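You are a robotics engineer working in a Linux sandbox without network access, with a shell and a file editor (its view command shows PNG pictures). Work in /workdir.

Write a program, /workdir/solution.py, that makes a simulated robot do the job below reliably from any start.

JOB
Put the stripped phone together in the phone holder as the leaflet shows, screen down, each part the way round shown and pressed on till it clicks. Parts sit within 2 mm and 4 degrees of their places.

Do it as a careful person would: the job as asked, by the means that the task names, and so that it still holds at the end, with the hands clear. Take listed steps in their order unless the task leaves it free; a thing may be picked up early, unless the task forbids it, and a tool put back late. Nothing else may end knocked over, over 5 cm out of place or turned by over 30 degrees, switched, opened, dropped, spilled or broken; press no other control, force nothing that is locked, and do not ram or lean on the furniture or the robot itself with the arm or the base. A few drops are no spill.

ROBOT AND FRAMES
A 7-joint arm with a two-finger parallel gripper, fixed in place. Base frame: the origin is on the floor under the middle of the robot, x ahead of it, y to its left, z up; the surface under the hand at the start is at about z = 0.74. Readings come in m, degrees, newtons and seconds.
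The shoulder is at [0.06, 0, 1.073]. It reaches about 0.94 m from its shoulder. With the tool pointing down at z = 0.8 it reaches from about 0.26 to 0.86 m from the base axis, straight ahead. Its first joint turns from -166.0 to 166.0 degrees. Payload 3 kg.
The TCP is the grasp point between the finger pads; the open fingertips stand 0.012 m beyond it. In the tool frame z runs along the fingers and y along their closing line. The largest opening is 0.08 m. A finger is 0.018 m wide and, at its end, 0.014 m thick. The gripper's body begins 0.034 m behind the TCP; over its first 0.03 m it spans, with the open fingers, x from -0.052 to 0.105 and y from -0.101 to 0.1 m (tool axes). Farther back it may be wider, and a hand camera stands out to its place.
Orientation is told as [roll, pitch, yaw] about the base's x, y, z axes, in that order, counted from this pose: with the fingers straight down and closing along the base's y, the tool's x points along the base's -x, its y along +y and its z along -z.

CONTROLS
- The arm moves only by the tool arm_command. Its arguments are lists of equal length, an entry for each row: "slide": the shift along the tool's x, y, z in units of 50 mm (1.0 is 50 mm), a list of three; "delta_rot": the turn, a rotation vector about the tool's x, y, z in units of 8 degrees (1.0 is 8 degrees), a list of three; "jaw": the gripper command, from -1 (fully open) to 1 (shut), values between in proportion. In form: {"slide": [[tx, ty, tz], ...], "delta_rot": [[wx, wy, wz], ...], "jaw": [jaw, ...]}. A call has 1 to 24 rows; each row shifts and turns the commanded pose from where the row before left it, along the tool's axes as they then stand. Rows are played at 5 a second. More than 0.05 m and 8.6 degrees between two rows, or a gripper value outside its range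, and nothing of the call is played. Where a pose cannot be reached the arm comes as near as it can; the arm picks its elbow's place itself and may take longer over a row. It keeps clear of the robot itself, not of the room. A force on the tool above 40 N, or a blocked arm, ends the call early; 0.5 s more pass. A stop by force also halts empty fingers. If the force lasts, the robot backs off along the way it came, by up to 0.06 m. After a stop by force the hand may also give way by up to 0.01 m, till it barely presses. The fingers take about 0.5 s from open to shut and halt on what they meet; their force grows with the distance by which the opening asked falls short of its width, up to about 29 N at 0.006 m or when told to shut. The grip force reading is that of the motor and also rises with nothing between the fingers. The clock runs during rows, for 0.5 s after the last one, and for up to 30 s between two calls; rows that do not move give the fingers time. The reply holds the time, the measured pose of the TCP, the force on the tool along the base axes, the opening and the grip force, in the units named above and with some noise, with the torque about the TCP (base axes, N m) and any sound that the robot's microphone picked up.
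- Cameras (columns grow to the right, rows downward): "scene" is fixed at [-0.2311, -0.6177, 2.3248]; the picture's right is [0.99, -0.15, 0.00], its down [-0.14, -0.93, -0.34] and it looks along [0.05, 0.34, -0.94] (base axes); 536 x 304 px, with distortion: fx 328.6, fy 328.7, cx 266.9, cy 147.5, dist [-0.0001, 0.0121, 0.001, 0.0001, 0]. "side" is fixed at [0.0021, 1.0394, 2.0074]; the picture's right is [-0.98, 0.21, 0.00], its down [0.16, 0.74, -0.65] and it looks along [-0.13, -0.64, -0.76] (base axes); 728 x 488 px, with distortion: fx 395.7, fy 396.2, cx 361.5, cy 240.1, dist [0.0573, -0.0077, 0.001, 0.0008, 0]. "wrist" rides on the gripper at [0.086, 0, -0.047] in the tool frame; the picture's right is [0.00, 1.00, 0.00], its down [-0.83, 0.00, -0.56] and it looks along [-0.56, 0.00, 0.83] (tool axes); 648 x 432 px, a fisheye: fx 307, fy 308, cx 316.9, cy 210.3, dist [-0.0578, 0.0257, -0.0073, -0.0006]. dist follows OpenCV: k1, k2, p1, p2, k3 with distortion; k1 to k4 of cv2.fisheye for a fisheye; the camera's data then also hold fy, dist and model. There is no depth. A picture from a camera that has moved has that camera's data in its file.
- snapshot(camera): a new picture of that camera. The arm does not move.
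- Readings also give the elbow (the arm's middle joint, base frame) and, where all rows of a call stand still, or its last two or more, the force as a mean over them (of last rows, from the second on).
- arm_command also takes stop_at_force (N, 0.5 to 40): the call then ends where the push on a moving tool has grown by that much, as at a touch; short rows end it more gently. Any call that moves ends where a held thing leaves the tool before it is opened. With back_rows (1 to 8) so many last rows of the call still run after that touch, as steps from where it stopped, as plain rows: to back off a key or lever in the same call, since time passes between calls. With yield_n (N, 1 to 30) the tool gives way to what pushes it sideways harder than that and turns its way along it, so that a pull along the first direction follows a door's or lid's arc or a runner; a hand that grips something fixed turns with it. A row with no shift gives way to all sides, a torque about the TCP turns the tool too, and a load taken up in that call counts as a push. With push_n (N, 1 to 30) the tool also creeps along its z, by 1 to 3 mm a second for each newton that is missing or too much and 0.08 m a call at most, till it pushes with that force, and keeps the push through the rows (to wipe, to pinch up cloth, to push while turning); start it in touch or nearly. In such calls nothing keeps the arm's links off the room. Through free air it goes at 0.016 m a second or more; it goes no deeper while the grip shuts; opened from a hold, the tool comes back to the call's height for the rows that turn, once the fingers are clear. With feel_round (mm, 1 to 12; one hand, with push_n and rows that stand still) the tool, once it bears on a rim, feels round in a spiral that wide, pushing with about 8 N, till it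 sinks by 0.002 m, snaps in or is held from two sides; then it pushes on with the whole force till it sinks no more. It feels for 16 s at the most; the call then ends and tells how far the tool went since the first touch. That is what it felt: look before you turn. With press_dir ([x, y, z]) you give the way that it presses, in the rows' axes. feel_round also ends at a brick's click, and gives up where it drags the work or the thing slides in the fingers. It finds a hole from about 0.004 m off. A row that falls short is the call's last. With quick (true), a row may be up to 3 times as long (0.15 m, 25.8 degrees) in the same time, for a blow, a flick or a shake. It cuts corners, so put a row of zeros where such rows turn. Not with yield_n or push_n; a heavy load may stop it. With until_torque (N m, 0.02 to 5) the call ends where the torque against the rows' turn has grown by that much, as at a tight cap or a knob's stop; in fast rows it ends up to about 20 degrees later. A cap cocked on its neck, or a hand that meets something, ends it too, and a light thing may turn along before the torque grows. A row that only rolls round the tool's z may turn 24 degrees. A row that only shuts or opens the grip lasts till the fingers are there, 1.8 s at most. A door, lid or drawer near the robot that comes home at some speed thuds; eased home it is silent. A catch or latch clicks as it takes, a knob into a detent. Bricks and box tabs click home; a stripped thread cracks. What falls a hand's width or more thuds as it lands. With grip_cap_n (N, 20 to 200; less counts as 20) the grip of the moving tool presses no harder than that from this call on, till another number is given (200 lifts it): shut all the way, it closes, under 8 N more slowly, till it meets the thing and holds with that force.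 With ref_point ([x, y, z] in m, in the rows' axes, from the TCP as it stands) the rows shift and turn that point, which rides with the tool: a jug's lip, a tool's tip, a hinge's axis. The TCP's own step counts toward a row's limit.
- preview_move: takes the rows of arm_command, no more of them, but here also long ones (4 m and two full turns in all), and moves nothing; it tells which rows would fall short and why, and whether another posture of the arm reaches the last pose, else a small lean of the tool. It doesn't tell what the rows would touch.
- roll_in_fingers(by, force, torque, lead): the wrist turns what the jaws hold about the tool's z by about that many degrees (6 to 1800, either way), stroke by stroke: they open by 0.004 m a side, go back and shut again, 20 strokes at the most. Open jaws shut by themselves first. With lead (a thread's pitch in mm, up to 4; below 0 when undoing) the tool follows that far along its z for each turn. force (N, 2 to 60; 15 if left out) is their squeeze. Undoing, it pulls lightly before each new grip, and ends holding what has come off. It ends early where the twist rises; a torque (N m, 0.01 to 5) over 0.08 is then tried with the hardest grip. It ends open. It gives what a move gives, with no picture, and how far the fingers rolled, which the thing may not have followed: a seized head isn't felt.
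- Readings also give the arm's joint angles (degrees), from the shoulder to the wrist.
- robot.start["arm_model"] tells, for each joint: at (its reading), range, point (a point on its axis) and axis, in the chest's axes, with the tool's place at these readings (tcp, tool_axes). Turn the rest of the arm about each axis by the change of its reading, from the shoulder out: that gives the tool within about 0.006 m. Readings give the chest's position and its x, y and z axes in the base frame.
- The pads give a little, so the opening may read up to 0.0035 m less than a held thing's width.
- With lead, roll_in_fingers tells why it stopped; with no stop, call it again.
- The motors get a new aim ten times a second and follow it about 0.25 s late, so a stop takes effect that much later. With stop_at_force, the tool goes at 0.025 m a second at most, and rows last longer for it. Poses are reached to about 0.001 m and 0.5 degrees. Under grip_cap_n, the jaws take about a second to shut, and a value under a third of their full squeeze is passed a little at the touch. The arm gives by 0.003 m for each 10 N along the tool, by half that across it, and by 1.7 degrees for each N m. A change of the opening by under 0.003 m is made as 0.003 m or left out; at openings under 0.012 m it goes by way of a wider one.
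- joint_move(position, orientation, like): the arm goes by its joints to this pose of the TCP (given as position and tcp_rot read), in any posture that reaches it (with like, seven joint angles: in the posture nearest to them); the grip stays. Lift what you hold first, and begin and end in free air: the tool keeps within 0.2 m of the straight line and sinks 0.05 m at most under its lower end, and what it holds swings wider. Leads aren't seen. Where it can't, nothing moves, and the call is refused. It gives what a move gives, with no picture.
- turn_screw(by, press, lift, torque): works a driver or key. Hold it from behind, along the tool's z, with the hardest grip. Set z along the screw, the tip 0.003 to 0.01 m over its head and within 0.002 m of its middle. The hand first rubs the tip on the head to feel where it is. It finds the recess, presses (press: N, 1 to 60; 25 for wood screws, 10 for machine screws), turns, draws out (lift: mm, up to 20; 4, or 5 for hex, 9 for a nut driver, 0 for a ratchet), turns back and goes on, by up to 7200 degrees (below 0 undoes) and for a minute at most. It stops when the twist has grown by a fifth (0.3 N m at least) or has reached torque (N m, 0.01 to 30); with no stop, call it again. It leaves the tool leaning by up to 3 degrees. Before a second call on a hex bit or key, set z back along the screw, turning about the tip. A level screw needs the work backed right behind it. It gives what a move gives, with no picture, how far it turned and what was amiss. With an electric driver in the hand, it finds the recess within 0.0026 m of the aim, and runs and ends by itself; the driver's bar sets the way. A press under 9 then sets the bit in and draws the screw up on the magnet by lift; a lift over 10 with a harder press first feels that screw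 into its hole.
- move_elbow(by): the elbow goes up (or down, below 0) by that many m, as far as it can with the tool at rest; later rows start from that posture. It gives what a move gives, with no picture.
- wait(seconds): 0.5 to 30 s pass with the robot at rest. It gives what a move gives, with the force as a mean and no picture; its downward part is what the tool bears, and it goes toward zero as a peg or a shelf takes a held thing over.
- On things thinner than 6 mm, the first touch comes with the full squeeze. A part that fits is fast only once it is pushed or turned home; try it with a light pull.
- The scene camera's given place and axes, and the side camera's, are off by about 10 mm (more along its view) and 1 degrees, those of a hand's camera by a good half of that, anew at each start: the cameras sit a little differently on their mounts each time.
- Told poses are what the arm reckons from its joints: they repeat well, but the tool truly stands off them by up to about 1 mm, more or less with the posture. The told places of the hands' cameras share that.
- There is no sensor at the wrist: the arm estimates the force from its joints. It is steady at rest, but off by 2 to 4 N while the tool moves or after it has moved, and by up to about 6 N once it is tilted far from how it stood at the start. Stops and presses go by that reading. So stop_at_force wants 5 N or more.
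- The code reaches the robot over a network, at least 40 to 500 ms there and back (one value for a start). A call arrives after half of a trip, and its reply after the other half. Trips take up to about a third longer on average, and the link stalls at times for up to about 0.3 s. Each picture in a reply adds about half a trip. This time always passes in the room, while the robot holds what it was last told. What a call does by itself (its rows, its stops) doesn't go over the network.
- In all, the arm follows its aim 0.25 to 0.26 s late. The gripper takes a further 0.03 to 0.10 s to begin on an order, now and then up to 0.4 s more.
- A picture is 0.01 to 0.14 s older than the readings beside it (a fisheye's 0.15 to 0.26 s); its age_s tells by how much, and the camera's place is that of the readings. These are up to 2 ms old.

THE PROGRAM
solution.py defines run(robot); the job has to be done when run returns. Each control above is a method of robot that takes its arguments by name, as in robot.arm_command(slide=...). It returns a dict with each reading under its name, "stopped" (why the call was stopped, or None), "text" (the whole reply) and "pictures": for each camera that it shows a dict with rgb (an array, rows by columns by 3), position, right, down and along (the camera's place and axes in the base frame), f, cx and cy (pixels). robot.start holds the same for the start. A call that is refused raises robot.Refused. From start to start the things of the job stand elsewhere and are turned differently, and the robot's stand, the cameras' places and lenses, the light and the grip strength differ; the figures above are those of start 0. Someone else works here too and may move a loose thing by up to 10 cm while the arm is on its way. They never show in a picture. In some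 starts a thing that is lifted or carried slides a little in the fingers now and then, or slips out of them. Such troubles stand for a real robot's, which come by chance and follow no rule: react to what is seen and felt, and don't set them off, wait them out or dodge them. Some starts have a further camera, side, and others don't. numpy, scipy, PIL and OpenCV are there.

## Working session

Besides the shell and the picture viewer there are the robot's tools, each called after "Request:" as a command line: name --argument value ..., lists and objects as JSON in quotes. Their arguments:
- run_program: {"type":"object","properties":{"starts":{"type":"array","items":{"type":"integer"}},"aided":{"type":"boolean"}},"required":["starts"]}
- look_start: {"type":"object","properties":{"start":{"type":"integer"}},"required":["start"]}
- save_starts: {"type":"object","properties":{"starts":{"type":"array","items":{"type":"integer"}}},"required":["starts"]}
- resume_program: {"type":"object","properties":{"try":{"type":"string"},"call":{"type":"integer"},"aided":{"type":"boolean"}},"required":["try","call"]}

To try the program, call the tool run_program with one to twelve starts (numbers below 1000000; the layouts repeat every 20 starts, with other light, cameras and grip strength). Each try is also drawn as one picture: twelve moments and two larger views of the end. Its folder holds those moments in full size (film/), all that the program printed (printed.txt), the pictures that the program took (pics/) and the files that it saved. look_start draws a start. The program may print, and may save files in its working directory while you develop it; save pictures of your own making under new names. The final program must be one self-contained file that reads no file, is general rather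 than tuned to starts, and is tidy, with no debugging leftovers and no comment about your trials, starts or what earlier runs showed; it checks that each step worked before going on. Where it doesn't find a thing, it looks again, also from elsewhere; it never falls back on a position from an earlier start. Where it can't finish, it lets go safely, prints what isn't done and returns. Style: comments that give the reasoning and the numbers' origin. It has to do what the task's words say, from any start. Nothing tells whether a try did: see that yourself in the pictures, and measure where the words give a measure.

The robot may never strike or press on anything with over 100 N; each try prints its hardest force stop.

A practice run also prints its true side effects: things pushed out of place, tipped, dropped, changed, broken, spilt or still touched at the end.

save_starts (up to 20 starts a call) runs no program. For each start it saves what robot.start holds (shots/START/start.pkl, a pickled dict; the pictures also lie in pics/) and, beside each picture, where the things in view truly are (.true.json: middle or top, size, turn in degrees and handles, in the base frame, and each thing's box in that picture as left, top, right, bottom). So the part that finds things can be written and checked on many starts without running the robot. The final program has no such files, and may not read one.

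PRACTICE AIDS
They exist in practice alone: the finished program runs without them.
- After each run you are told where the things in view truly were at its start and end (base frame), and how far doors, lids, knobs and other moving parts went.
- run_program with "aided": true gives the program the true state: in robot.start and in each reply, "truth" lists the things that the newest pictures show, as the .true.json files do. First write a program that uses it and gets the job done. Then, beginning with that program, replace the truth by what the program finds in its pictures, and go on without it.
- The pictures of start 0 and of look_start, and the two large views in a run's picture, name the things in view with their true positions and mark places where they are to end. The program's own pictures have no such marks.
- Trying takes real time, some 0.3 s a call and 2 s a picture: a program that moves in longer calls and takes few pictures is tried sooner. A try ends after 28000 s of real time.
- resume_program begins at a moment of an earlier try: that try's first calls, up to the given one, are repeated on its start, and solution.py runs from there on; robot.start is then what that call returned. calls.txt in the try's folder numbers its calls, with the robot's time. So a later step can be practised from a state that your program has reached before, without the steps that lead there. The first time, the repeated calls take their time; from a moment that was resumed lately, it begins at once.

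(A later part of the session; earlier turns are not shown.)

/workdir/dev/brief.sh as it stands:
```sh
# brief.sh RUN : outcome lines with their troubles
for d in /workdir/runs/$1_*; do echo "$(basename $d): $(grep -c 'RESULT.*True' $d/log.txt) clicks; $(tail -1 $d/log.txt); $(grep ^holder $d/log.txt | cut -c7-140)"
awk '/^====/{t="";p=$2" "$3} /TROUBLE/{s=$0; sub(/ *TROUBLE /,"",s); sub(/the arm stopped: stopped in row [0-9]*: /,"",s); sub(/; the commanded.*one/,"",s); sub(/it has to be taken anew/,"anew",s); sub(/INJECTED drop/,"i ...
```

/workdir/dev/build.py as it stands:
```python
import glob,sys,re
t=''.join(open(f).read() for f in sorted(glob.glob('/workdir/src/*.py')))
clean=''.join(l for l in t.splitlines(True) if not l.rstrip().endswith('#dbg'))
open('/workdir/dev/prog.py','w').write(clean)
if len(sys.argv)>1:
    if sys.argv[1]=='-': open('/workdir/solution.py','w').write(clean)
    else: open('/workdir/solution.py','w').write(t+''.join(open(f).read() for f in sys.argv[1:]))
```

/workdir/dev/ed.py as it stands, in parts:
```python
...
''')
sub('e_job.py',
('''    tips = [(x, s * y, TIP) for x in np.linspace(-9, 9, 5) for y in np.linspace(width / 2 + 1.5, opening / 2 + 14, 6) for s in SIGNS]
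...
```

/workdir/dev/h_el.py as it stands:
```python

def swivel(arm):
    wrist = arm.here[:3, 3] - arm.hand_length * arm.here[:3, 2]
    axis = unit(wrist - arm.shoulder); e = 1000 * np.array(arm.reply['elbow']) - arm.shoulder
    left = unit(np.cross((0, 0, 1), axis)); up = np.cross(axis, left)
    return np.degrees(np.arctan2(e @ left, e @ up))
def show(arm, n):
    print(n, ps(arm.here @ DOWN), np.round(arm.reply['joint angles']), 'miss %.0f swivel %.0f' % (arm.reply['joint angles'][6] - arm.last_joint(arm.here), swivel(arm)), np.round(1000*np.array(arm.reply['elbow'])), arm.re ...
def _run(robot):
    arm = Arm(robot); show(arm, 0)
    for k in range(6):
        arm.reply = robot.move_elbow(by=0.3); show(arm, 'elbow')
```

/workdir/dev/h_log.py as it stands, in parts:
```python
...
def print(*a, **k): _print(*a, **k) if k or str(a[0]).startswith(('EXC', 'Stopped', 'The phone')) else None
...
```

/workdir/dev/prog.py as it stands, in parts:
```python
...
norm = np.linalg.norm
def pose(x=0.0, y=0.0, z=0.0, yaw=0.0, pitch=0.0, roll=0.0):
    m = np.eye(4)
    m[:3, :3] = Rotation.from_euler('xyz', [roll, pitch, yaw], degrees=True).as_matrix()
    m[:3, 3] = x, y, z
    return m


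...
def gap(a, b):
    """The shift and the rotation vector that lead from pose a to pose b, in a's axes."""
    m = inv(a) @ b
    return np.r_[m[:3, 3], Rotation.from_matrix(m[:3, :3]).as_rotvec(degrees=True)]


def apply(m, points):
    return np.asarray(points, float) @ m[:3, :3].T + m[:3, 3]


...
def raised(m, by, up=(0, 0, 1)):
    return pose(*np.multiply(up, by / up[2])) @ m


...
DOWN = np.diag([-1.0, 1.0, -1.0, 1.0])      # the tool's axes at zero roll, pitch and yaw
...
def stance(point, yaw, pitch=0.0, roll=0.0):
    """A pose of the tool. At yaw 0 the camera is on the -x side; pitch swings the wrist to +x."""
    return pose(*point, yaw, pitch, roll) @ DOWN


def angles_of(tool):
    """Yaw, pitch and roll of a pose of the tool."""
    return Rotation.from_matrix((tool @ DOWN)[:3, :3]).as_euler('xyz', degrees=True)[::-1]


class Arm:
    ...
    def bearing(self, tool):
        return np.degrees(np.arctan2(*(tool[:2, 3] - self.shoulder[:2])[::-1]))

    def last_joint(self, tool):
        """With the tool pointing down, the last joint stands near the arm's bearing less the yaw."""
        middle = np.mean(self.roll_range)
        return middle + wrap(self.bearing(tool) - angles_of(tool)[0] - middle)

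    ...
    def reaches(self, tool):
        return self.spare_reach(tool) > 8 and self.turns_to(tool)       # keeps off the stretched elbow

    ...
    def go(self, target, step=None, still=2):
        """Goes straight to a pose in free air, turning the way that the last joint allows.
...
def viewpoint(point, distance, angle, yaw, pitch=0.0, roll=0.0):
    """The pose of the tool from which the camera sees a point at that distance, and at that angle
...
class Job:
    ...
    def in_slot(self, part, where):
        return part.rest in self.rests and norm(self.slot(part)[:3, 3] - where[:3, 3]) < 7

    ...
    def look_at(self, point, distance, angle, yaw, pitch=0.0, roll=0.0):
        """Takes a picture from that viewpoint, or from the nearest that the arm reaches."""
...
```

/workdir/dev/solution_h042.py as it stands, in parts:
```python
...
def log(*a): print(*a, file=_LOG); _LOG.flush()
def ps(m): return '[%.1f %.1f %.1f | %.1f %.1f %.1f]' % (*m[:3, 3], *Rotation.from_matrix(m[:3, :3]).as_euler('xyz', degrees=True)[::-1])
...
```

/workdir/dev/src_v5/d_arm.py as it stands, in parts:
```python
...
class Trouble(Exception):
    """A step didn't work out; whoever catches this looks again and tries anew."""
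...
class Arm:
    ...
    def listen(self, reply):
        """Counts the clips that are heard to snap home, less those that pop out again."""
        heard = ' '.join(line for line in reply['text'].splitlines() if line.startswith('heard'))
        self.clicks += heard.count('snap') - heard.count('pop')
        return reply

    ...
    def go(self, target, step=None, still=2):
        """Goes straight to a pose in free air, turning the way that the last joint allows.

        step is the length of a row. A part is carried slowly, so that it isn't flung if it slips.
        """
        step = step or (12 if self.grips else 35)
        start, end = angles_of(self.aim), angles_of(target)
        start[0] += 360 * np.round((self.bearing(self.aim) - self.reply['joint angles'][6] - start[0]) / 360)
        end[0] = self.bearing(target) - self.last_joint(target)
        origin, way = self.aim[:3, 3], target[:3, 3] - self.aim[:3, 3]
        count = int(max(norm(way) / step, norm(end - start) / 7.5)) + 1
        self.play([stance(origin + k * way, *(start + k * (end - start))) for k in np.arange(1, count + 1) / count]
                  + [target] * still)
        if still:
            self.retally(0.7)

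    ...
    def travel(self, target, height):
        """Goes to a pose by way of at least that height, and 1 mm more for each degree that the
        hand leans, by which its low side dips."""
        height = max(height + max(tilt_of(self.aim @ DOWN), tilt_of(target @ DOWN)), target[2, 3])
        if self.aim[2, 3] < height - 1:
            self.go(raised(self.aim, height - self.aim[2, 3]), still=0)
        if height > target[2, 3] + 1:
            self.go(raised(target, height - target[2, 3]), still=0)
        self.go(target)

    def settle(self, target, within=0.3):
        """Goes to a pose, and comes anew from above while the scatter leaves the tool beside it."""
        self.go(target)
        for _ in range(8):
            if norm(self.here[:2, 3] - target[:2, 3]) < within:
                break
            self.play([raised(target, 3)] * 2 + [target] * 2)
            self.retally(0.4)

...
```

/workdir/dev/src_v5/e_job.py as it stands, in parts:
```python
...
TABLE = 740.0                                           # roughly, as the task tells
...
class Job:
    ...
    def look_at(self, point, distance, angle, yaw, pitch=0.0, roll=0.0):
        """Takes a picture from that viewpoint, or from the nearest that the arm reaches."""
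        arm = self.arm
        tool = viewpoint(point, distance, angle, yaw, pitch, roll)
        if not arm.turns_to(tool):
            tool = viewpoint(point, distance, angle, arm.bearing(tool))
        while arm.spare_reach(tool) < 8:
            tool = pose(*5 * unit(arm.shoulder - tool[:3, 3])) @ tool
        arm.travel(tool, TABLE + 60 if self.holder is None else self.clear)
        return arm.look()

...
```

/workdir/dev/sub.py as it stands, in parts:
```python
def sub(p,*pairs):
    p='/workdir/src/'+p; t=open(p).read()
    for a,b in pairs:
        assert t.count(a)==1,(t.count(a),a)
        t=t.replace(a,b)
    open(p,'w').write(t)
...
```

Request:
resume_program --try "046_start408" --call 473

```text
start 408: the program ran to its end; ended at 1011 s after 6 calls; force stops 0; side effects: none; picture: runs/048_start408/film.png
truly, at the start (base frame, m): phone frame middle [0.542, 0.022, 0.754], turned -56.0 degrees; coin motor middle [0.204, 0.425, 0.753], turned -42.0 degrees; grilled earpiece middle [0.235, 0.397, 0.753], turned -42.0 degrees; headphone module middle [0.266, 0.369, 0.753], turned -42.0 degrees; phone main board middle [0.272, 0.474, 0.753], turned -42.0 degrees; square camera middle [0.297, 0.341, 0.754], turned -42.0 degrees; narrow charging board middle [0.335, 0.417, 0.753], turned -42.0 degrees; inner cover middle [0.338, 0.539, 0.753], turned -42.0 degrees; long loudspeaker middle [0.397, 0.485, 0.754], turned -42.0 degrees; flat battery middle [0.618, 0.073, 0.754], turned -56.0 degrees; phone back shell middle [0.695, 0.125, 0.755], turned -56.0 degrees; small parts rest middle [0.312, 0.451, 0.748], turned -42.0 degrees; small plug middle [0.189, 0.522, 0.744], turned -45.0 degrees; charging lead middle [0.084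, 0.487, 0.742]; blue phone middle [0.259, 0.655, 0.769], turned -45.0 degrees; large plug middle [0.119, 0.593, 0.744], turned -45.0 degrees
truly, at the end (base frame, m): phone frame middle [0.469, 0.278, 0.76], turned -45.0 degrees; phone main board middle [0.448, 0.299, 0.762], turned -45.0 degrees; square camera middle [0.443, 0.304, 0.765], turned -46.0 degrees; narrow charging board middle [0.506, 0.241, 0.763], turned -45.0 degrees; inner cover middle [0.442, 0.305, 0.765], turned -45.0 degrees; long loudspeaker middle [0.397, 0.485, 0.754], turned -42.0 degrees; flat battery middle [0.618, 0.073, 0.754], turned -56.0 degrees; phone back shell middle [0.695, 0.125, 0.755], turned -56.0 degrees; small parts rest middle [0.312, 0.451, 0.748], turned -42.0 degrees; small plug middle [0.189, 0.522, 0.744], turned -45.0 degrees; blue phone middle [0.259, 0.655, 0.769], turned -45.0 degrees; phone leaflet middle [0.671, 0.455, 0.873], turned -49.0 degrees; large plug middle [0.119, 0.593, 0.744], turned -45.0 degrees; charging lead middle [0.084, 0.487, 0.742]; yellow phone middle [0.193, 0.72, 0.769], turned -45.0 degrees; small plug middle [0.076, 0.635, 0.744], turned -45.0 degrees
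0 [386.2 469.0 865.9 | 137.2 0.3 0.4] [164. -87. -91. 116. -88.  88. -37.] miss 45 swivel -87 [ 386.   -8. 1086.] None
elbow [386.2 468.8 866.0 | 137.2 0.3 0.3] [164. -86. -92. 116. -87.  87. -37.] miss 45 swivel -86 [ 386.   -8. 1091.] None
elbow [386.2 468.8 866.0 | 137.2 0.3 0.3] [164. -86. -92. 116. -87.  87. -37.] miss 45 swivel -86 [ 386.   -8. 1091.] None
elbow [386.2 468.8 866.0 | 137.2 0.3 0.3] [164. -86. -92. 116. -87.  87. -37.] miss 45 swivel -86 [ 386.   -8. 1091.] None
elbow [386.2 468.8 866.0 | 137.2 0.3 0.3] [164. -86. -92. 116. -87.  87. -37.] miss 45 swivel -86 [ 386.   -8. 1091.] None
elbow [386.3 468.8 866.0 | 137.2 0.3 0.3] [164. -86. -92. 116. -87.  87. -37.] miss 45 swivel -86 [ 386.   -8. 1091.] None
elbow [386.3 468.8 866.0 | 137.2 0.3 0.3] [164. -86. -92. 116. -87.  87. -37.] miss 45 swivel -86 [ 386.   -8. 1091.] None
```

```bash
cd /workdir && python - <<'EOF'
t=open('dev/h_el.py').read()
t=t[:t.index('def _run')]+'''def _run(robot):
    arm = Arm(robot); show(arm, 0)
    arm.go(raised(arm.aim, 1080 - arm.aim[2, 3])); show(arm, 'up')
    for r in (None, 400, 330):
        b = arm.bearing(arm.here)
        if r:
            arm.go(stance([*apply(pose(*arm.shoulder[:2], 0, b), (r, 0, 0))[:2], 1080], angles_of(arm.aim)[0])); show(arm, r)
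        try:
            arm.reply = robot.joint_move(position=arm.reply['position'], orientation=arm.reply['tcp_rot'], like=[b, 0, 0, 130, 0, 50, arm.last_joint(arm.here)])
            show(arm, 'joint_move'); print(arm.reply['t'], arm.reply['text'][-200:], flush=True); break
        except robot.Refused as e:
            print('refused', e, flush=True)
'''
open('dev/h_el.py','w').write(t)
EOF
python dev/build.py dev/h_log.py dev/h_el.py
```

```text
(no output)
```

Request:
resume_program --try "046_start408" --call 473

```text
start 408: the program ran to its end; ended at 1011 s after 2 calls; force stops 0; side effects: none; picture: runs/049_start408/film.png
truly, at the start (base frame, m): phone frame middle [0.542, 0.022, 0.754], turned -56.0 degrees; coin motor middle [0.204, 0.425, 0.753], turned -42.0 degrees; grilled earpiece middle [0.235, 0.397, 0.753], turned -42.0 degrees; headphone module middle [0.266, 0.369, 0.753], turned -42.0 degrees; phone main board middle [0.272, 0.474, 0.753], turned -42.0 degrees; square camera middle [0.297, 0.341, 0.754], turned -42.0 degrees; narrow charging board middle [0.335, 0.417, 0.753], turned -42.0 degrees; inner cover middle [0.338, 0.539, 0.753], turned -42.0 degrees; long loudspeaker middle [0.397, 0.485, 0.754], turned -42.0 degrees; flat battery middle [0.618, 0.073, 0.754], turned -56.0 degrees; phone back shell middle [0.695, 0.125, 0.755], turned -56.0 degrees; small parts rest middle [0.312, 0.451, 0.748], turned -42.0 degrees; small plug middle [0.189, 0.522, 0.744], turned -45.0 degrees; charging lead middle [0.084, 0.487, 0.742]; blue phone middle [0.259, 0.655, 0.769], turned -45.0 degrees; large plug middle [0.119, 0.593, 0.744], turned -45.0 degrees
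truly, at the end (base frame, m): phone frame middle [0.469, 0.278, 0.76], turned -45.0 degrees; square camera middle [0.443, 0.304, 0.765], turned -46.0 degrees; narrow charging board middle [0.506, 0.241, 0.763], turned -45.0 degrees; inner cover middle [0.442, 0.305, 0.765], turned -45.0 degrees; long loudspeaker middle [0.397, 0.485, 0.754], turned -42.0 degrees; flat battery middle [0.618, 0.073, 0.754], turned -56.0 degrees; phone back shell middle [0.695, 0.125, 0.755], turned -56.0 degrees; small parts rest middle [0.312, 0.451, 0.748], turned -42.0 degrees; phone leaflet middle [0.671, 0.455, 0.873], turned -49.0 degrees; blue phone middle [0.259, 0.655, 0.769], turned -45.0 degrees; small plug middle [0.189, 0.522, 0.744], turned -45.0 degrees; yellow phone middle [0.193, 0.72, 0.769], turned -45.0 degrees; large plug middle [0.119, 0.593, 0.744], turned -45.0 degrees
0 [386.0 468.8 866.0 | 137.2 0.3 0.4] [164. -87. -91. 116. -88.  88. -37.] miss 45 swivel -87 [ 386.   -8. 1086.] None
up [385.6 467.4 1080.3 | 137.2 0.2 0.2] [164. -68. -76. 107. -64.  96. -42.] miss 40 swivel -74 [ 355.   -3. 1212.] None
joint_move [385.8 466.9 1080.4 | 137.1 0.2 0.0] [ 66.   3. -11. 113.   0.  64. -82.] miss -0 swivel 1 [ 115.   84. 1384.] None
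1010.5 _force: 0.0
joint angles: [65.6, 3.4, -10.7, 113.0, 0.5, 63.7, -82.3]
elbow: [0.1149, 0.084, 1.384]
chest position: [0.0001, 0.0, 1.073]
chest axes: [[1.0, 0.0, 0.0], [0.0, 1.0, 0.0], [0.0, 0.0, 1.0]]
```

```bash
cd /workdir/dev && python - <<'EOF'
from sub import sub
sub('d_arm.py',
("""        count = int(max(norm(way) / step, norm(end - start) / 7.5)) + 1
""","""        # A row may turn by 8.6 degrees, and these angles understate a leaning hand's turn by up to a fifth.
        count = int(max(norm(way) / step, norm(end - start) / 6.8)) + 1
"""),
("""        self.go(target)
        for _ in range(8):
""","""        self.go(target)
        if norm(gap(self.here, target)) > 5:
            raise Trouble('the arm does not get there')
        for _ in range(8):
"""),
("""    def settle(self, target, within=0.3):
""","""    def untwist(self, height):
        \"\"\"Near the base the first and the third joint can creep against each other, till the first
        meets its limit and the elbow swings out. A move by the joints undoes that; it swings the
        hand wide, so it is made at that height.\"\"\"
        bearing = self.bearing(self.here)
        if abs(self.reply['joint angles'][0] - bearing) < 75:
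            return
        log('  untwist', np.round(self.reply['joint angles']), round(bearing))  #dbg
        self.go(raised(self.aim, height - self.aim[2, 3]))
        with suppress(self.robot.Refused):
            self.reply = self.listen(self.robot.joint_move(
                position=(apply(pose(*self.shoulder[:2], height, bearing), (450, 0, 0)) / 1000).tolist(),
                orientation=[0, 0, self.reply['tcp_rot'][2]], like=[bearing, 0, 0, 120, 0, 60, self.last_joint(self.here)]))
            self.aim = self.here
        log('  untwisted', np.round(self.reply['joint angles']), ps(self.here @ DOWN))  #dbg

    def settle(self, target, within=0.3):
"""))
sub('e_job.py',
("""        arm.travel(tool, TABLE + 60 if self.holder is None else self.clear)
""","""        arm.untwist(TABLE + 380)            # well over the leaflet, which stands 270 mm tall
        arm.travel(tool, TABLE + 60 if self.holder is None else self.clear)
"""))
EOF
cd /workdir && sed -n '/    def look_at/,/return arm.look()/p' src/e_job.py; awk '{ if (length($0)>124 && $0 !~ /#dbg$/) print FILENAME": "FNR": "length($0) }' src/*.py
```

```text
    def look_at(self, point, distance, angle, yaw, pitch=0.0, roll=0.0):
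        """Takes a picture from that viewpoint, or from the nearest that the arm reaches."""
        arm = self.arm
        tool = viewpoint(point, distance, angle, yaw, pitch, roll)
        if not arm.turns_to(tool):
            tool = viewpoint(point, distance, angle, arm.bearing(tool))
        while arm.spare_reach(tool) < 8:
            tool = pose(*5 * unit(arm.shoulder - tool[:3, 3])) @ tool
        arm.untwist(TABLE + 380)            # well over the leaflet, which stands 270 mm tall
        arm.travel(tool, TABLE + 60 if self.holder is None else self.clear)
        return arm.look()
```

```bash
cd /workdir && ls dev/h_*.py; cat dev/h_drop.py 2>/dev/null | head -60
```

```text
dev/h_data.py
dev/h_e.py
dev/h_el.py
dev/h_log.py
dev/h_path.py
dev/h_r.py
dev/h_r1.py
dev/h_r2.py
dev/h_s.py
dev/h_state.py
dev/h_stop.py
dev/h_x.py
dev/h_y.py
dev/h_z.py
```

```bash
cd /workdir && grep -l INJECTED dev/h_*.py; cat dev/h_z.py | cut -c1-220
```

```text
dev/h_s.py
dev/h_x.py
dev/h_y.py
dev/h_z.py
KEY={'frame':'phone frame','headphone module':'headphone','earpiece':'earpiece','coin motor':'coin','main board':'main board','camera':'square camera','charging board':'charging board','inner cover':'inner cover','loudsp
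_F = {}
_place, _lower, _look_at = Job.place, Job.lower, Job.look_at
ATTEMPTS = 12
def _open_at(j, poses, k):
    arm = j.arm; rows = []
    if k > 18: arm.play(poses[:k - 18]); poses = poses[k - 18:]; k = 18
    for t in poses[:k + 3]: rows.append(gap(arm.aim, t)); arm.aim = t
    rows = np.array(rows); op = 1 - min(80, arm.opening + 5) / 40
    arm.reply = arm.robot.arm_command(slide=(rows[:, :3] / 50).tolist(), delta_rot=(rows[:, 3:] / 8).tolist(), jaw=[arm.jaw] * (k + 1) + [op] * (len(rows) - k - 1))
    arm.jaw = op; arm.aim = arm.here
    log('  injected at', ps(inv(j.holder) @ arm.here @ j.held))
    raise Trouble('INJECTED drop')
def _place2(j, part, before):
    arm, rng = j.arm, _F['rng']
    if _F.get('fault'):
        _F['fault'] -= 1
        target = raised(j.seat(part) @ inv(j.held), 20); poses = []; aim = arm.aim
        def fake(p, **k): poses.extend(p); arm.aim = p[-1]
        arm.play = fake; top = max(j.clear, target[2, 3])
        arm.go(raised(aim, top - aim[2, 3]), still=0); arm.go(raised(target, top - target[2, 3]), still=0); poses += [poses[-1]] * 3
        del arm.play; arm.aim = aim
        _open_at(j, poses, int(rng.integers(0, len(poses) - 2)))
    return _place(j, part, before)
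def _look_at2(j, point, distance, *a):
    if distance == 180 and j.floor: raise GiveUp('not found in the first overviews')
    return _look_at(j, point, distance, *a)
Job.place, Job.look_at = _place2, _look_at2
def _run(robot):
    j = Job(robot); arm = j.arm; j.find_holder(); j.calibrate()
    _F['rng'] = rng = np.random.default_rng(int(abs(robot.start['position'][0]) * 1e4 + robot.start['pictures']['wrist']['rgb'].sum()))
    fails = 0
    for part in PARTS:
        fault = _F['fault'] = {'main board': 2, 'charging board': 3}.get(part.name); n = robot.n
        if part.name == 'inner cover': break
        try: j.mount_part(part); out = 'ok' if arm.clicked or part is PARTS[0] else 'ok-unclicked'
        except GiveUp as e:
            out = 'FAILED %s' % e; fails += 1
        t = [v for k, v in robot.known.items() if KEY[part.name] in k]
        if fault or out != 'ok': log('OUTCOME %-16s %-4s calls %d-%d %s %s' % (part.name, fault, n, robot.n, out, (list(map(int, t[0][0])), *t[0][1:]) if t and out != "ok" else ""))
        if out.startswith('FAILED'):
            with suppress(Trouble): j.let_go(part)
            if part is PARTS[0] or fails > 1 or t and norm(np.subtract(t[0][0], j.holder[:3, 3])) < 90: break
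            j.done.append(part)
    arm.go(raised(arm.aim, 100))
```

```bash
cd /workdir && python - <<'EOF'
t=open('dev/h_el.py').read()
open('dev/h_el.py','w').write(t[:t.index('def _run')]+'''def _run(robot):
    j = Job(robot); arm = j.arm; show(arm, 0)
    j.look_at(np.array([397, 485, 751.]), 170, 18, 138); show(arm, 'look')
    j.look_at(np.array([395, 207, 741.]), 170, 18, 135); show(arm, 'look')
''')
EOF
cat > dev/h_near.py <<'EOF'

_pick, _find = Job.pick, Job.find
_seen, _rng = set(), np.random.default_rng(int(_time.time() * 1e3) % 100000)
def _pick2(j, part, where):
    seen = _pick(j, part, where)
    if part.name not in _seen and part.name in ('camera', 'inner cover', 'loudspeaker', 'battery'):
        _seen.add(part.name)
        if j.in_slot(part, where): raise Trouble('INJECTED aside')
    return seen
def _find2(j, part):
    if j.last_seen is not None and part.name in _seen and part.name + '2' not in _seen:
        _seen.add(part.name + '2')
        for k in range(6):
            p = apply(j.holder, (_rng.uniform(-120, 120), _rng.uniform(-130, 40), 10))
            a = (_rng.uniform(0, 360), *(_rng.uniform(-25, 25, 2) if k % 2 else (0, 0)))
            tool = viewpoint(p, 170, 18, *a)
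            if j.arm.reaches(tool):
                j.arm.untwist(TABLE + 380); j.arm.travel(tool, j.clear)
                log('  wander', np.round(j.arm.reply['joint angles']), round(j.arm.bearing(j.arm.here)), 'miss %.1f' % norm(gap(j.arm.here, tool)))
    return _find(j, part)
Job.pick, Job.find = _pick2, _find2
EOF
python dev/build.py dev/h_log.py dev/h_el.py
```

```text
(no output)
```

Request:
resume_program --try "046_start408" --call 473

```text
start 408: the program ran to its end; ended at 1018 s after 6 calls; force stops 0; side effects: none; picture: runs/050_start408/film.png
truly, at the start (base frame, m): phone frame middle [0.542, 0.022, 0.754], turned -56.0 degrees; coin motor middle [0.204, 0.425, 0.753], turned -42.0 degrees; grilled earpiece middle [0.235, 0.397, 0.753], turned -42.0 degrees; headphone module middle [0.266, 0.369, 0.753], turned -42.0 degrees; phone main board middle [0.272, 0.474, 0.753], turned -42.0 degrees; square camera middle [0.297, 0.341, 0.754], turned -42.0 degrees; narrow charging board middle [0.335, 0.417, 0.753], turned -42.0 degrees; inner cover middle [0.338, 0.539, 0.753], turned -42.0 degrees; long loudspeaker middle [0.397, 0.485, 0.754], turned -42.0 degrees; flat battery middle [0.618, 0.073, 0.754], turned -56.0 degrees; phone back shell middle [0.695, 0.125, 0.755], turned -56.0 degrees; small parts rest middle [0.312, 0.451, 0.748], turned -42.0 degrees; small plug middle [0.189, 0.522, 0.744], turned -45.0 degrees; charging lead middle [0.084, 0.487, 0.742]; blue phone middle [0.259, 0.655, 0.769], turned -45.0 degrees; large plug middle [0.119, 0.593, 0.744], turned -45.0 degrees
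truly, at the end (base frame, m): phone frame middle [0.469, 0.278, 0.76], turned -45.0 degrees; phone main board middle [0.448, 0.299, 0.762], turned -45.0 degrees; square camera middle [0.443, 0.304, 0.765], turned -46.0 degrees; narrow charging board middle [0.506, 0.241, 0.763], turned -45.0 degrees; inner cover middle [0.442, 0.305, 0.765], turned -45.0 degrees; long loudspeaker middle [0.397, 0.485, 0.754], turned -42.0 degrees; flat battery middle [0.618, 0.073, 0.754], turned -56.0 degrees; phone back shell middle [0.695, 0.125, 0.755], turned -56.0 degrees; small parts rest middle [0.312, 0.451, 0.748], turned -42.0 degrees; large parts rest middle [0.618, 0.073, 0.749], turned -56.0 degrees; small plug middle [0.189, 0.522, 0.744], turned -45.0 degrees; phone leaflet middle [0.671, 0.455, 0.873], turned -49.0 degrees; charging lead middle [0.084, 0.487, 0.742]; blue phone middle [0.259, 0.655, 0.769], turned -45.0 degrees
0 [386.0 468.8 866.0 | 137.2 0.3 0.4] [164. -87. -91. 116. -88.  88. -37.] miss 45 swivel -87 [ 386.   -8. 1086.] None
look [371.4 506.1 865.3 | 137.9 -0.1 0.3] [ 56.  25.   2. 118.  -1.  38. -79.] miss 1 swivel -1 [ 173.  174. 1326.] None
look [370.2 231.0 855.3 | 135.1 -0.2 0.1] [ 42.  -0.  -6. 159.   0.  22. -99.] miss -0 swivel -0 [ 125.   48. 1389.] None
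```

```bash
cd /workdir && python dev/build.py dev/h_log.py dev/h_near.py
```

```text
(no output)
```

Request:
run_program --starts '[428,448,468,426,431,451,422,432]' --aided true

```text
start 428: the program ran to its end; ended at 1205 s after 713 calls; force stops 0; side effects: none; picture: runs/051_start428/film.png
truly, at the start (base frame, m): phone frame middle [0.542, 0.022, 0.754], turned -56.0 degrees; coin motor middle [0.204, 0.425, 0.753], turned -42.0 degrees; grilled earpiece middle [0.235, 0.397, 0.753], turned -42.0 degrees; headphone module middle [0.266, 0.369, 0.753], turned -42.0 degrees; phone main board middle [0.272, 0.474, 0.753], turned -42.0 degrees; square camera middle [0.297, 0.341, 0.754], turned -42.0 degrees; narrow charging board middle [0.335, 0.417, 0.753], turned -42.0 degrees; inner cover middle [0.338, 0.539, 0.753], turned -42.0 degrees; long loudspeaker middle [0.397, 0.485, 0.754], turned -42.0 degrees; flat battery middle [0.618, 0.073, 0.754], turned -56.0 degrees; phone back shell middle [0.695, 0.125, 0.755], turned -56.0 degrees; small parts rest middle [0.312, 0.451, 0.748], turned -42.0 degrees; phone leaflet middle [0.671, 0.455, 0.873], turned -49.0 degrees; small plug middle [0.189, 0.522, 0.744], turned -45.0 degrees; large parts rest middle [0.618, 0.073, 0.749], turned -56.0 degrees
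truly, at the end (base frame, m): phone frame middle [0.469, 0.278, 0.76], turned -45.0 degrees; phone main board middle [0.448, 0.299, 0.762], turned -44.0 degrees; square camera middle [0.443, 0.304, 0.765], turned -45.0 degrees; narrow charging board middle [0.506, 0.241, 0.763], turned -44.0 degrees; inner cover middle [0.442, 0.305, 0.765], turned -44.0 degrees; long loudspeaker middle [0.507, 0.241, 0.764], turned -45.0 degrees; flat battery middle [0.48, 0.267, 0.763], turned -45.0 degrees; phone back shell middle [0.469, 0.278, 0.764], turned -45.0 degrees; phone leaflet middle [0.671, 0.455, 0.873], turned -49.0 degrees; small parts rest middle [0.312, 0.452, 0.748], turned -42.0 degrees; large parts rest middle [0.618, 0.073, 0.749], turned -56.0 degrees; small plug middle [0.189, 0.522, 0.744], turned -45.0 degrees; worn thumb stick middle [0.808, 0.038, 0.753], turned -45.0 degrees; blue phone middle [0.259, 0.655, 0.769], turned -45.0 degrees
The phone is put together.

start 448: the program ran to its end; ended at 1471 s after 778 calls; force stops 0; side effects: none; picture: runs/051_start448/film.png
truly, at the start (base frame, m): phone frame middle [0.542, 0.022, 0.754], turned -56.0 degrees; coin motor middle [0.204, 0.425, 0.753], turned -42.0 degrees; grilled earpiece middle [0.235, 0.397, 0.753], turned -42.0 degrees; headphone module middle [0.266, 0.369, 0.753], turned -42.0 degrees; phone main board middle [0.273, 0.474, 0.753], turned -42.0 degrees; square camera middle [0.297, 0.341, 0.754], turned -42.0 degrees; narrow charging board middle [0.336, 0.417, 0.753], turned -42.0 degrees; inner cover middle [0.338, 0.539, 0.753], turned -42.0 degrees; long loudspeaker middle [0.398, 0.485, 0.754], turned -42.0 degrees; flat battery middle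 [0.618, 0.073, 0.754], turned -56.0 degrees; phone back shell middle [0.695, 0.124, 0.755], turned -56.0 degrees; small parts rest middle [0.313, 0.451, 0.748], turned -42.0 degrees; small plug middle [0.189, 0.522, 0.744], turned -45.0 degrees; phone leaflet middle [0.671, 0.455, 0.873], turned -49.0 degrees; blue phone middle [0.259, 0.655, 0.769], turned -45.0 degrees; charging lead middle [0.084, 0.487, 0.742]
truly, at the end (base frame, m): phone frame middle [0.469, 0.278, 0.76], turned -45.0 degrees; phone main board middle [0.448, 0.299, 0.762], turned -45.0 degrees; square camera middle [0.443, 0.304, 0.764], turned -45.0 degrees; narrow charging board middle [0.506, 0.241, 0.763], turned -45.0 degrees; inner cover middle [0.442, 0.305, 0.765], turned -45.0 degrees; long loudspeaker middle [0.507, 0.241, 0.764], turned -45.0 degrees; flat battery middle [0.48, 0.267, 0.763], turned -45.0 degrees; phone back shell middle [0.469, 0.278, 0.764], turned -45.0 degrees; phone leaflet middle [0.671, 0.455, 0.873], turned -49.0 degrees; small parts rest middle [0.313, 0.451, 0.748], turned -42.0 degrees; large parts rest middle [0.618, 0.073, 0.749], turned -56.0 degrees; small plug middle [0.189, 0.522, 0.744], turned -45.0 degrees; worn thumb stick middle [0.808, 0.037, 0.753], turned -45.0 degrees; blue phone middle [0.259, 0.655, 0.769], turned -45.0 degrees
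The phone is put together.

start 468: the program ran to its end; ended at 1256 s after 706 calls; force stops 0; side effects: none; picture: runs/051_start468/film.png
truly, at the start (base frame, m): phone frame middle [0.542, 0.022, 0.754], turned -56.0 degrees; coin motor middle [0.204, 0.425, 0.753], turned -42.0 degrees; grilled earpiece middle [0.235, 0.397, 0.753], turned -42.0 degrees; headphone module middle [0.266, 0.369, 0.753], turned -42.0 degrees; phone main board middle [0.272, 0.474, 0.753], turned -42.0 degrees; square camera middle [0.297, 0.341, 0.754], turned -42.0 degrees; narrow charging board middle [0.335, 0.417, 0.753], turned -42.0 degrees; inner cover middle [0.338, 0.539, 0.753], turned -42.0 degrees; long loudspeaker middle [0.397, 0.485, 0.754], turned -42.0 degrees; flat battery middle [0.618, 0.073, 0.754], turned -56.0 degrees; phone back shell middle [0.695, 0.125, 0.755], turned -56.0 degrees; phone leaflet middle [0.671, 0.455, 0.873], turned -49.0 degrees; small parts rest middle [0.312, 0.451, 0.748], turned -42.0 degrees; large parts rest middle [0.618, 0.073, 0.749], turned -56.0 degrees
truly, at the end (base frame, m): phone frame middle [0.469, 0.278, 0.76], turned -45.0 degrees; phone main board middle [0.448, 0.299, 0.762], turned -45.0 degrees; square camera middle [0.444, 0.304, 0.765], turned -46.0 degrees; narrow charging board middle [0.506, 0.241, 0.763], turned -45.0 degrees; inner cover middle [0.442, 0.305, 0.765], turned -45.0 degrees; long loudspeaker middle [0.507, 0.241, 0.764], turned -46.0 degrees; flat battery middle [0.48, 0.267, 0.763], turned -45.0 degrees; phone back shell middle [0.469, 0.278, 0.764], turned -45.0 degrees; phone leaflet middle [0.672, 0.455, 0.873], turned -49.0 degrees; small parts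 rest middle [0.312, 0.451, 0.748], turned -42.0 degrees; large parts rest middle [0.618, 0.073, 0.749], turned -56.0 degrees; small plug middle [0.189, 0.522, 0.744], turned -45.0 degrees; worn thumb stick middle [0.808, 0.038, 0.753], turned -45.0 degrees; blue phone middle [0.259, 0.655, 0.769], turned -45.0 degrees
The phone is put together.

start 426: the program ran to its end; ended at 1363 s after 735 calls; force stops 1, the hardest at 40 N; side effects: none; picture: runs/051_start426/film.png
truly, at the start (base frame, m): phone frame middle [0.458, 0.148, 0.754], turned -45.0 degrees; coin motor middle [0.16, 0.5, 0.753], turned -52.0 degrees; grilled earpiece middle [0.186, 0.467, 0.753], turned -52.0 degrees; headphone module middle [0.212, 0.434, 0.753], turned -52.0 degrees; phone main board middle [0.235, 0.537, 0.753], turned -52.0 degrees; square camera middle [0.238, 0.401, 0.754], turned -52.0 degrees; narrow charging board middle [0.288, 0.47, 0.753], turned -52.0 degrees; inner cover middle [0.31, 0.59, 0.753], turned -52.0 degrees; long loudspeaker middle [0.36, 0.527, 0.754], turned -52.0 degrees; flat battery middle [0.523, 0.213, 0.754], turned -45.0 degrees; phone back shell middle [0.587, 0.279, 0.755], turned -45.0 degrees; small parts rest middle [0.271, 0.507, 0.748], turned -52.0 degrees; large parts rest middle [0.523, 0.213, 0.749], turned -45.0 degrees; small plug middle [0.154, 0.628, 0.744], turned -45.0 degrees; charging lead middle [0.048, 0.593, 0.742]
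truly, at the end (base frame, m): phone frame middle [0.434, 0.384, 0.76], turned -45.0 degrees; phone main board middle [0.412, 0.406, 0.762], turned -45.0 degrees; square camera middle [0.408, 0.41, 0.765], turned -45.0 degrees; narrow charging board middle [0.471, 0.347, 0.763], turned -45.0 degrees; inner cover middle [0.407, 0.411, 0.765], turned -45.0 degrees; long loudspeaker middle [0.471, 0.347, 0.764], turned -45.0 degrees; flat battery middle [0.445, 0.373, 0.763], turned -45.0 degrees; phone back shell middle [0.434, 0.384, 0.764], turned -45.0 degrees; large parts rest middle [0.523, 0.213, 0.749], turned -45.0 degrees; small parts rest middle [0.271, 0.507, 0.748], turned -52.0 degrees; phone leaflet middle [0.576, 0.649, 0.873], turned -37.0 degrees; small plug middle [0.154, 0.628, 0.744], turned -45.0 degrees; worn thumb stick middle [0.773, 0.144, 0.753], turned -45.0 degrees; blue phone middle [0.223, 0.761, 0.769], turned -45.0 degrees
The phone is put together.

start 431: the program ran to its end; ended at 1291 s after 767 calls; force stops 1, the hardest at 40 N; side effects: none; picture: runs/051_start431/film.png
truly, at the start (base frame, m): phone frame middle [0.456, 0.183, 0.754], turned -44.0 degrees; coin motor middle [0.122, 0.486, 0.753], turned -32.0 degrees; grilled earpiece middle [0.157, 0.463, 0.753], turned -32.0 degrees; headphone module middle [0.193, 0.441, 0.753], turned -32.0 degrees; phone main board middle [0.18, 0.546, 0.753], turned -32.0 degrees; square camera middle [0.229, 0.419, 0.754], turned -32.0 degrees; narrow charging board middle [0.253, 0.501, 0.753], turned -32.0 degrees; inner cover middle [0.233, 0.621, 0.753], turned -32.0 degrees; long loudspeaker middle [0.301, 0.579, 0.754], turned -32.0 degrees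; flat battery middle [0.52, 0.249, 0.754], turned -44.0 degrees; phone back shell middle [0.584, 0.316, 0.755], turned -44.0 degrees; small parts rest middle [0.224, 0.53, 0.748], turned -32.0 degrees; small plug middle [0.083, 0.628, 0.744], turned -45.0 degrees; charging lead middle [-0.022, 0.593, 0.742]; large plug middle [0.013, 0.699, 0.744], turned -45.0 degrees; blue phone middle [0.152, 0.761, 0.769], turned -45.0 degrees
truly, at the end (base frame, m): phone frame middle [0.363, 0.384, 0.76], turned -45.0 degrees; phone main board middle [0.342, 0.405, 0.762], turned -45.0 degrees; square camera middle [0.337, 0.41, 0.765], turned -45.0 degrees; narrow charging board middle [0.4, 0.347, 0.763], turned -45.0 degrees; inner cover middle [0.336, 0.411, 0.765], turned -45.0 degrees; long loudspeaker middle [0.401, 0.347, 0.764], turned -44.0 degrees; flat battery middle [0.374, 0.373, 0.763], turned -45.0 degrees; phone back shell middle [0.363, 0.384, 0.764], turned -45.0 degrees; small parts rest middle [0.224, 0.53, 0.748], turned -32.0 degrees; large parts rest middle [0.52, 0.249, 0.749], turned -44.0 degrees; phone leaflet middle [0.601, 0.545, 0.873], turned -44.0 degrees; small plug middle [0.083, 0.628, 0.744], turned -45.0 degrees; worn thumb stick middle [0.702, 0.144, 0.753], turned -45.0 degrees; blue phone middle [0.152, 0.761, 0.769], turned -45.0 degrees
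The phone is put together.

start 451: the program ran to its end; ended at 1205 s after 703 calls; force stops 0; side effects: none; picture: runs/051_start451/film.png
truly, at the start (base frame, m): phone frame middle [0.456, 0.183, 0.754], turned -44.0 degrees; coin motor middle [0.122, 0.486, 0.753], turned -32.0 degrees; grilled earpiece middle [0.158, 0.463, 0.753], turned -32.0 degrees; headphone module middle [0.193, 0.441, 0.753], turned -32.0 degrees; phone main board middle [0.181, 0.546, 0.753], turned -32.0 degrees; square camera middle [0.229, 0.419, 0.754], turned -32.0 degrees; narrow charging board middle [0.253, 0.501, 0.753], turned -32.0 degrees; inner cover middle [0.233, 0.621, 0.753], turned -32.0 degrees; long loudspeaker middle [0.302, 0.579, 0.754], turned -32.0 degrees; flat battery middle [0.52, 0.249, 0.754], turned -44.0 degrees; phone back shell middle [0.584, 0.316, 0.755], turned -44.0 degrees; small plug middle [0.083, 0.628, 0.744], turned -45.0 degrees; charging lead middle [-0.022, 0.593, 0.742]; small parts rest middle [0.224, 0.53, 0.748], turned -32.0 degrees; large plug middle [0.013, 0.699, 0.744], turned -45.0 degrees; blue phone middle [0.153, 0.761, 0.769], turned -45.0 degrees
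truly, at the end (base frame, m): phone frame middle [0.363, 0.384, 0.76], turned -45.0 degrees; phone main board middle [0.341, 0.406, 0.762], turned -45.0 degrees; square camera middle [0.337, 0.41, 0.765], turned -44.0 degrees; narrow charging board middle [0.4, 0.347, 0.763], turned -45.0 degrees; inner cover middle [0.336, 0.411, 0.765], turned -45.0 degrees; long loudspeaker middle [0.4, 0.347, 0.764], turned -45.0 degrees; flat battery middle [0.374, 0.374, 0.763], turned -45.0 degrees; phone back shell middle [0.363, 0.384, 0.764], turned -45.0 degrees; small parts rest middle [0.224, 0.53, 0.748], turned -32.0 degrees; large parts rest middle [0.52, 0.249, 0.749], turned -44.0 degrees; phone leaflet middle [0.601, 0.545, 0.873], turned -44.0 degrees; small plug middle [0.083, 0.628, 0.744], turned -45.0 degrees; worn thumb stick middle [0.702, 0.144, 0.753], turned -45.0 degrees; blue phone middle [0.153, 0.761, 0.769], turned -45.0 degrees
The phone is put together.

start 422: the program ran to its end; ended at 1239 s after 717 calls; force stops 0; side effects: none; picture: runs/051_start422/film.png
truly, at the start (base frame, m): phone frame middle [0.503, 0.145, 0.754], turned -65.0 degrees; coin motor middle [0.171, 0.481, 0.753], turned -34.0 degrees; grilled earpiece middle [0.206, 0.457, 0.753], turned -34.0 degrees; headphone module middle [0.24, 0.434, 0.753], turned -34.0 degrees; phone main board middle [0.232, 0.539, 0.753], turned -34.0 degrees; square camera middle [0.275, 0.41, 0.754], turned -34.0 degrees; narrow charging board middle [0.303, 0.49, 0.753], turned -34.0 degrees; inner cover middle [0.289, 0.612, 0.753], turned -34.0 degrees; long loudspeaker middle [0.355, 0.566, 0.754], turned -34.0 degrees; flat battery middle [0.587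, 0.184, 0.754], turned -65.0 degrees; phone back shell middle [0.67, 0.222, 0.755], turned -65.0 degrees; large parts rest middle [0.587, 0.184, 0.749], turned -65.0 degrees; small parts rest middle [0.275, 0.521, 0.748], turned -34.0 degrees
truly, at the end (base frame, m): phone frame middle [0.433, 0.385, 0.76], turned -45.0 degrees; phone main board middle [0.412, 0.406, 0.762], turned -45.0 degrees; square camera middle [0.408, 0.41, 0.765], turned -45.0 degrees; narrow charging board middle [0.471, 0.347, 0.763], turned -46.0 degrees; inner cover middle [0.407, 0.411, 0.765], turned -45.0 degrees; long loudspeaker middle [0.471, 0.347, 0.764], turned -45.0 degrees; flat battery middle [0.444, 0.374, 0.763], turned -45.0 degrees; phone back shell middle [0.433, 0.385, 0.764], turned -45.0 degrees; small parts rest middle [0.275, 0.521, 0.748], turned -34.0 degrees; phone leaflet middle [0.67, 0.531, 0.873], turned -36.0 degrees; large parts rest middle [0.587, 0.184, 0.749], turned -65.0 degrees; small plug middle [0.154, 0.628, 0.744], turned -45.0 degrees; worn thumb stick middle [0.773, 0.144, 0.753], turned -45.0 degrees; blue phone middle [0.223, 0.761, 0.769], turned -45.0 degrees
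The phone is put together.

start 432: the program ran to its end; ended at 1495 s after 717 calls; force stops 0; side effects: none; picture: runs/051_start432/film.png
truly, at the start (base frame, m): phone frame middle [0.602, 0.16, 0.754], turned -23.0 degrees; coin motor middle [0.19, 0.46, 0.753], turned -37.0 degrees; grilled earpiece middle [0.224, 0.435, 0.753], turned -37.0 degrees; headphone module middle [0.257, 0.409, 0.753], turned -37.0 degrees; phone main board middle [0.255, 0.514, 0.753], turned -37.0 degrees; square camera middle [0.29, 0.383, 0.754], turned -37.0 degrees; narrow charging board middle [0.322, 0.463, 0.753], turned -37.0 degrees; inner cover middle [0.314, 0.584, 0.753], turned -37.0 degrees; long loudspeaker middle [0.378, 0.535, 0.754], turned -37.0 degrees; flat battery middle [0.638, 0.244, 0.754], turned -23.0 degrees; phone back shell middle [0.675, 0.328, 0.755], turned -23.0 degrees; large parts rest middle [0.638, 0.244, 0.749], turned -23.0 degrees; small parts rest middle [0.296, 0.495, 0.748], turned -37.0 degrees
truly, at the end (base frame, m): phone frame middle [0.505, 0.384, 0.76], turned -45.0 degrees; phone main board middle [0.483, 0.405, 0.762], turned -45.0 degrees; square camera middle [0.479, 0.409, 0.764], turned -46.0 degrees; narrow charging board middle [0.542, 0.347, 0.763], turned -45.0 degrees; inner cover middle [0.478, 0.411, 0.765], turned -45.0 degrees; long loudspeaker middle [0.542, 0.346, 0.764], turned -45.0 degrees; flat battery middle [0.516, 0.373, 0.763], turned -45.0 degrees; phone back shell middle [0.505, 0.384, 0.764], turned -45.0 degrees; large parts rest middle [0.639, 0.244, 0.749], turned -23.0 degrees; small parts rest middle [0.296, 0.495, 0.748], turned -37.0 degrees; phone leaflet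 middle [0.732, 0.545, 0.873], turned -45.0 degrees; small plug middle [0.225, 0.628, 0.744], turned -45.0 degrees; worn thumb stick middle [0.844, 0.144, 0.753], turned -45.0 degrees; blue phone middle [0.294, 0.761, 0.769], turned -45.0 degrees
The phone is put together.
```

```bash
cd /workdir && bash dev/brief.sh 051 1 | head -150; grep -n untwist runs/051*/log.txt 2>/dev/null | head; ls runs | tail -5
```

```text
051_start422: 10 clicks; calls 717 time 859;  [433.5 383.8 740.3 | -45.1 0.0 0.0] felt - seen -0.1 11.2:1 10.2:1 8.2:1 7.1:0 6.9:3 6.9:6 6.9:8 
  camera 267 | INJECTED aside 282
  inner cover | INJECTED aside 418 | the held thing left the tool 421
  loudspeaker 475 | INJECTED aside 489
  battery 562 | INJECTED aside 574 | the held thing left the tool 623
051_start426: 9 clicks; calls 735 time 906;  [433.2 384.2 741.0 | -45.0 0.0 0.0] felt - seen 0.5 11.4:0 10.0:0 9.2:0 8.1:-0 7.6:2 7.5:5 7.5:7 7.5:12 
  camera 284 | INJECTED aside 303
  inner cover | INJECTED aside 433
  loudspeaker 511 | INJECTED aside 525
  battery 600 | INJECTED aside 612
051_start428: 10 clicks; calls 713 time 828;  [468.9 278.0 740.4 | -45.0 0.0 0.0] felt - seen -0.1 11.1:0 10.1:2 9.4:1 7.1:0 7.0:3 6.9:6 6.9:9 
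  earpiece 135 | the held thing left the tool 149
  camera 292 | INJECTED aside 305
  inner cover | INJECTED aside 427
  loudspeaker 495 | INJECTED aside 511
  battery 585 | INJECTED aside 599
051_start431: 10 clicks; calls 767 time 888;  [363.9 383.5 740.1 | -45.2 0.0 0.0] felt - seen -1.1 11.0:0 10.2:0 7.9:0 7.1:0 6.2:0 5.9:2 5.8:6 5.8:8 
  coin motor | anew 191 | the force on the tool passed its limit at 40 N (the readings
  camera 312 | INJECTED aside 326
  inner cover | INJECTED aside 460
  loudspeaker 536 | INJECTED aside 551
  battery 635 | INJECTED aside 649
051_start432: 10 clicks; calls 717 time 949;  [504.3 383.4 740.5 | -45.1 0.0 0.0] felt - seen 0.6 11.1:0 10.2:0 9.0:0 7.7:1 7.6:3 7.6:5 7.6:8 
  camera 268 | INJECTED aside 281
  inner cover | INJECTED aside 413
  loudspeaker 488 | INJECTED aside 501
  battery 577 | INJECTED aside 592
051_start448: 10 clicks; calls 778 time 983;  [469.4 277.5 741.0 | -45.0 0.0 0.0] felt - seen -0.8 11.1:-0 9.8:1 9.0:0 8.0:-0 6.3:1 6.2:3 6.2:5 6.2:8 
  headphone module | anew 105
  camera 291 | INJECTED aside 305
  inner cover | INJECTED aside 431
  loudspeaker 507 | INJECTED aside 520
  battery 601 | INJECTED aside 614 | the held thing left the tool 617 | the held thing left the tool 652 | anew 677
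051_start451: 10 clicks; calls 703 time 826;  [362.8 383.8 740.7 | -45.0 0.0 0.0] felt - seen -0.3 11.7:0 10.8:0 8.5:-0 7.7:-0 6.8:1 6.7:3 6.7:8 
  camera 261 | INJECTED aside 274
  inner cover | INJECTED aside 403
  loudspeaker 485 | INJECTED aside 497
  battery 569 | INJECTED aside 582
051_start468: 10 clicks; calls 706 time 878;  [468.6 278.1 740.4 | -45.0 0.0 0.0] felt - seen 0.1 10.5:-0 9.9:0 8.8:0 7.8:1 7.2:4 7.1:6 7.1:9 
  camera 256 | INJECTED aside 269
  inner cover | INJECTED aside 399
  loudspeaker 476 | INJECTED aside 490
  battery 572 | INJECTED aside 587
runs/051_start428/log.txt:159:  untwist [ -50.   22.   77.  149.  -42.   33. -141.] 33
runs/051_start428/log.txt:160:  untwisted [  33.  -19.    0.  132.    0.   67. -170.] [436.5 246.8 1120.0 | -156.4 0.2 0.1]
runs/051_start428/log.txt:255:  untwist [-35.  36.  75. 141. -55.  44.   4.] 45
runs/051_start428/log.txt:256:  untwisted [ 43. -19.   2. 131.   1.  68. -35.] [378.9 318.1 1119.9 | 79.2 0.1 0.1]
runs/051_start431/log.txt:265:  untwist [ -70.   34.   85.  160.  -28.   28. -164.] 36
runs/051_start431/log.txt:266:  untwisted [  36.  -19.    0.  131.    0.   68. -171.] [424.6 263.3 1120.3 | -152.8 -0.1 -0.1]
runs/051_start451/log.txt:138:  untwist [ -32.   18.   79.  151.  -37.   31. -158.] 53
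runs/051_start451/log.txt:139:  untwisted [  69.  -19.  -14.  131.   -5.   68. -180.] [328.3 361.0 1120.2 | -121.8 -0.3 0.2]
runs/051_start451/log.txt:230:  untwist [ -25.   20.   76.  149.    8.   32. -129.] 61
runs/051_start451/log.txt:231:  untwisted [  61.  -19.    0.  132.   -0.   67. -113.] [279.4 392.7 1120.3 | 174.2 0.2 0.1]
051_start431
051_start432
051_start448
051_start451
051_start468
```

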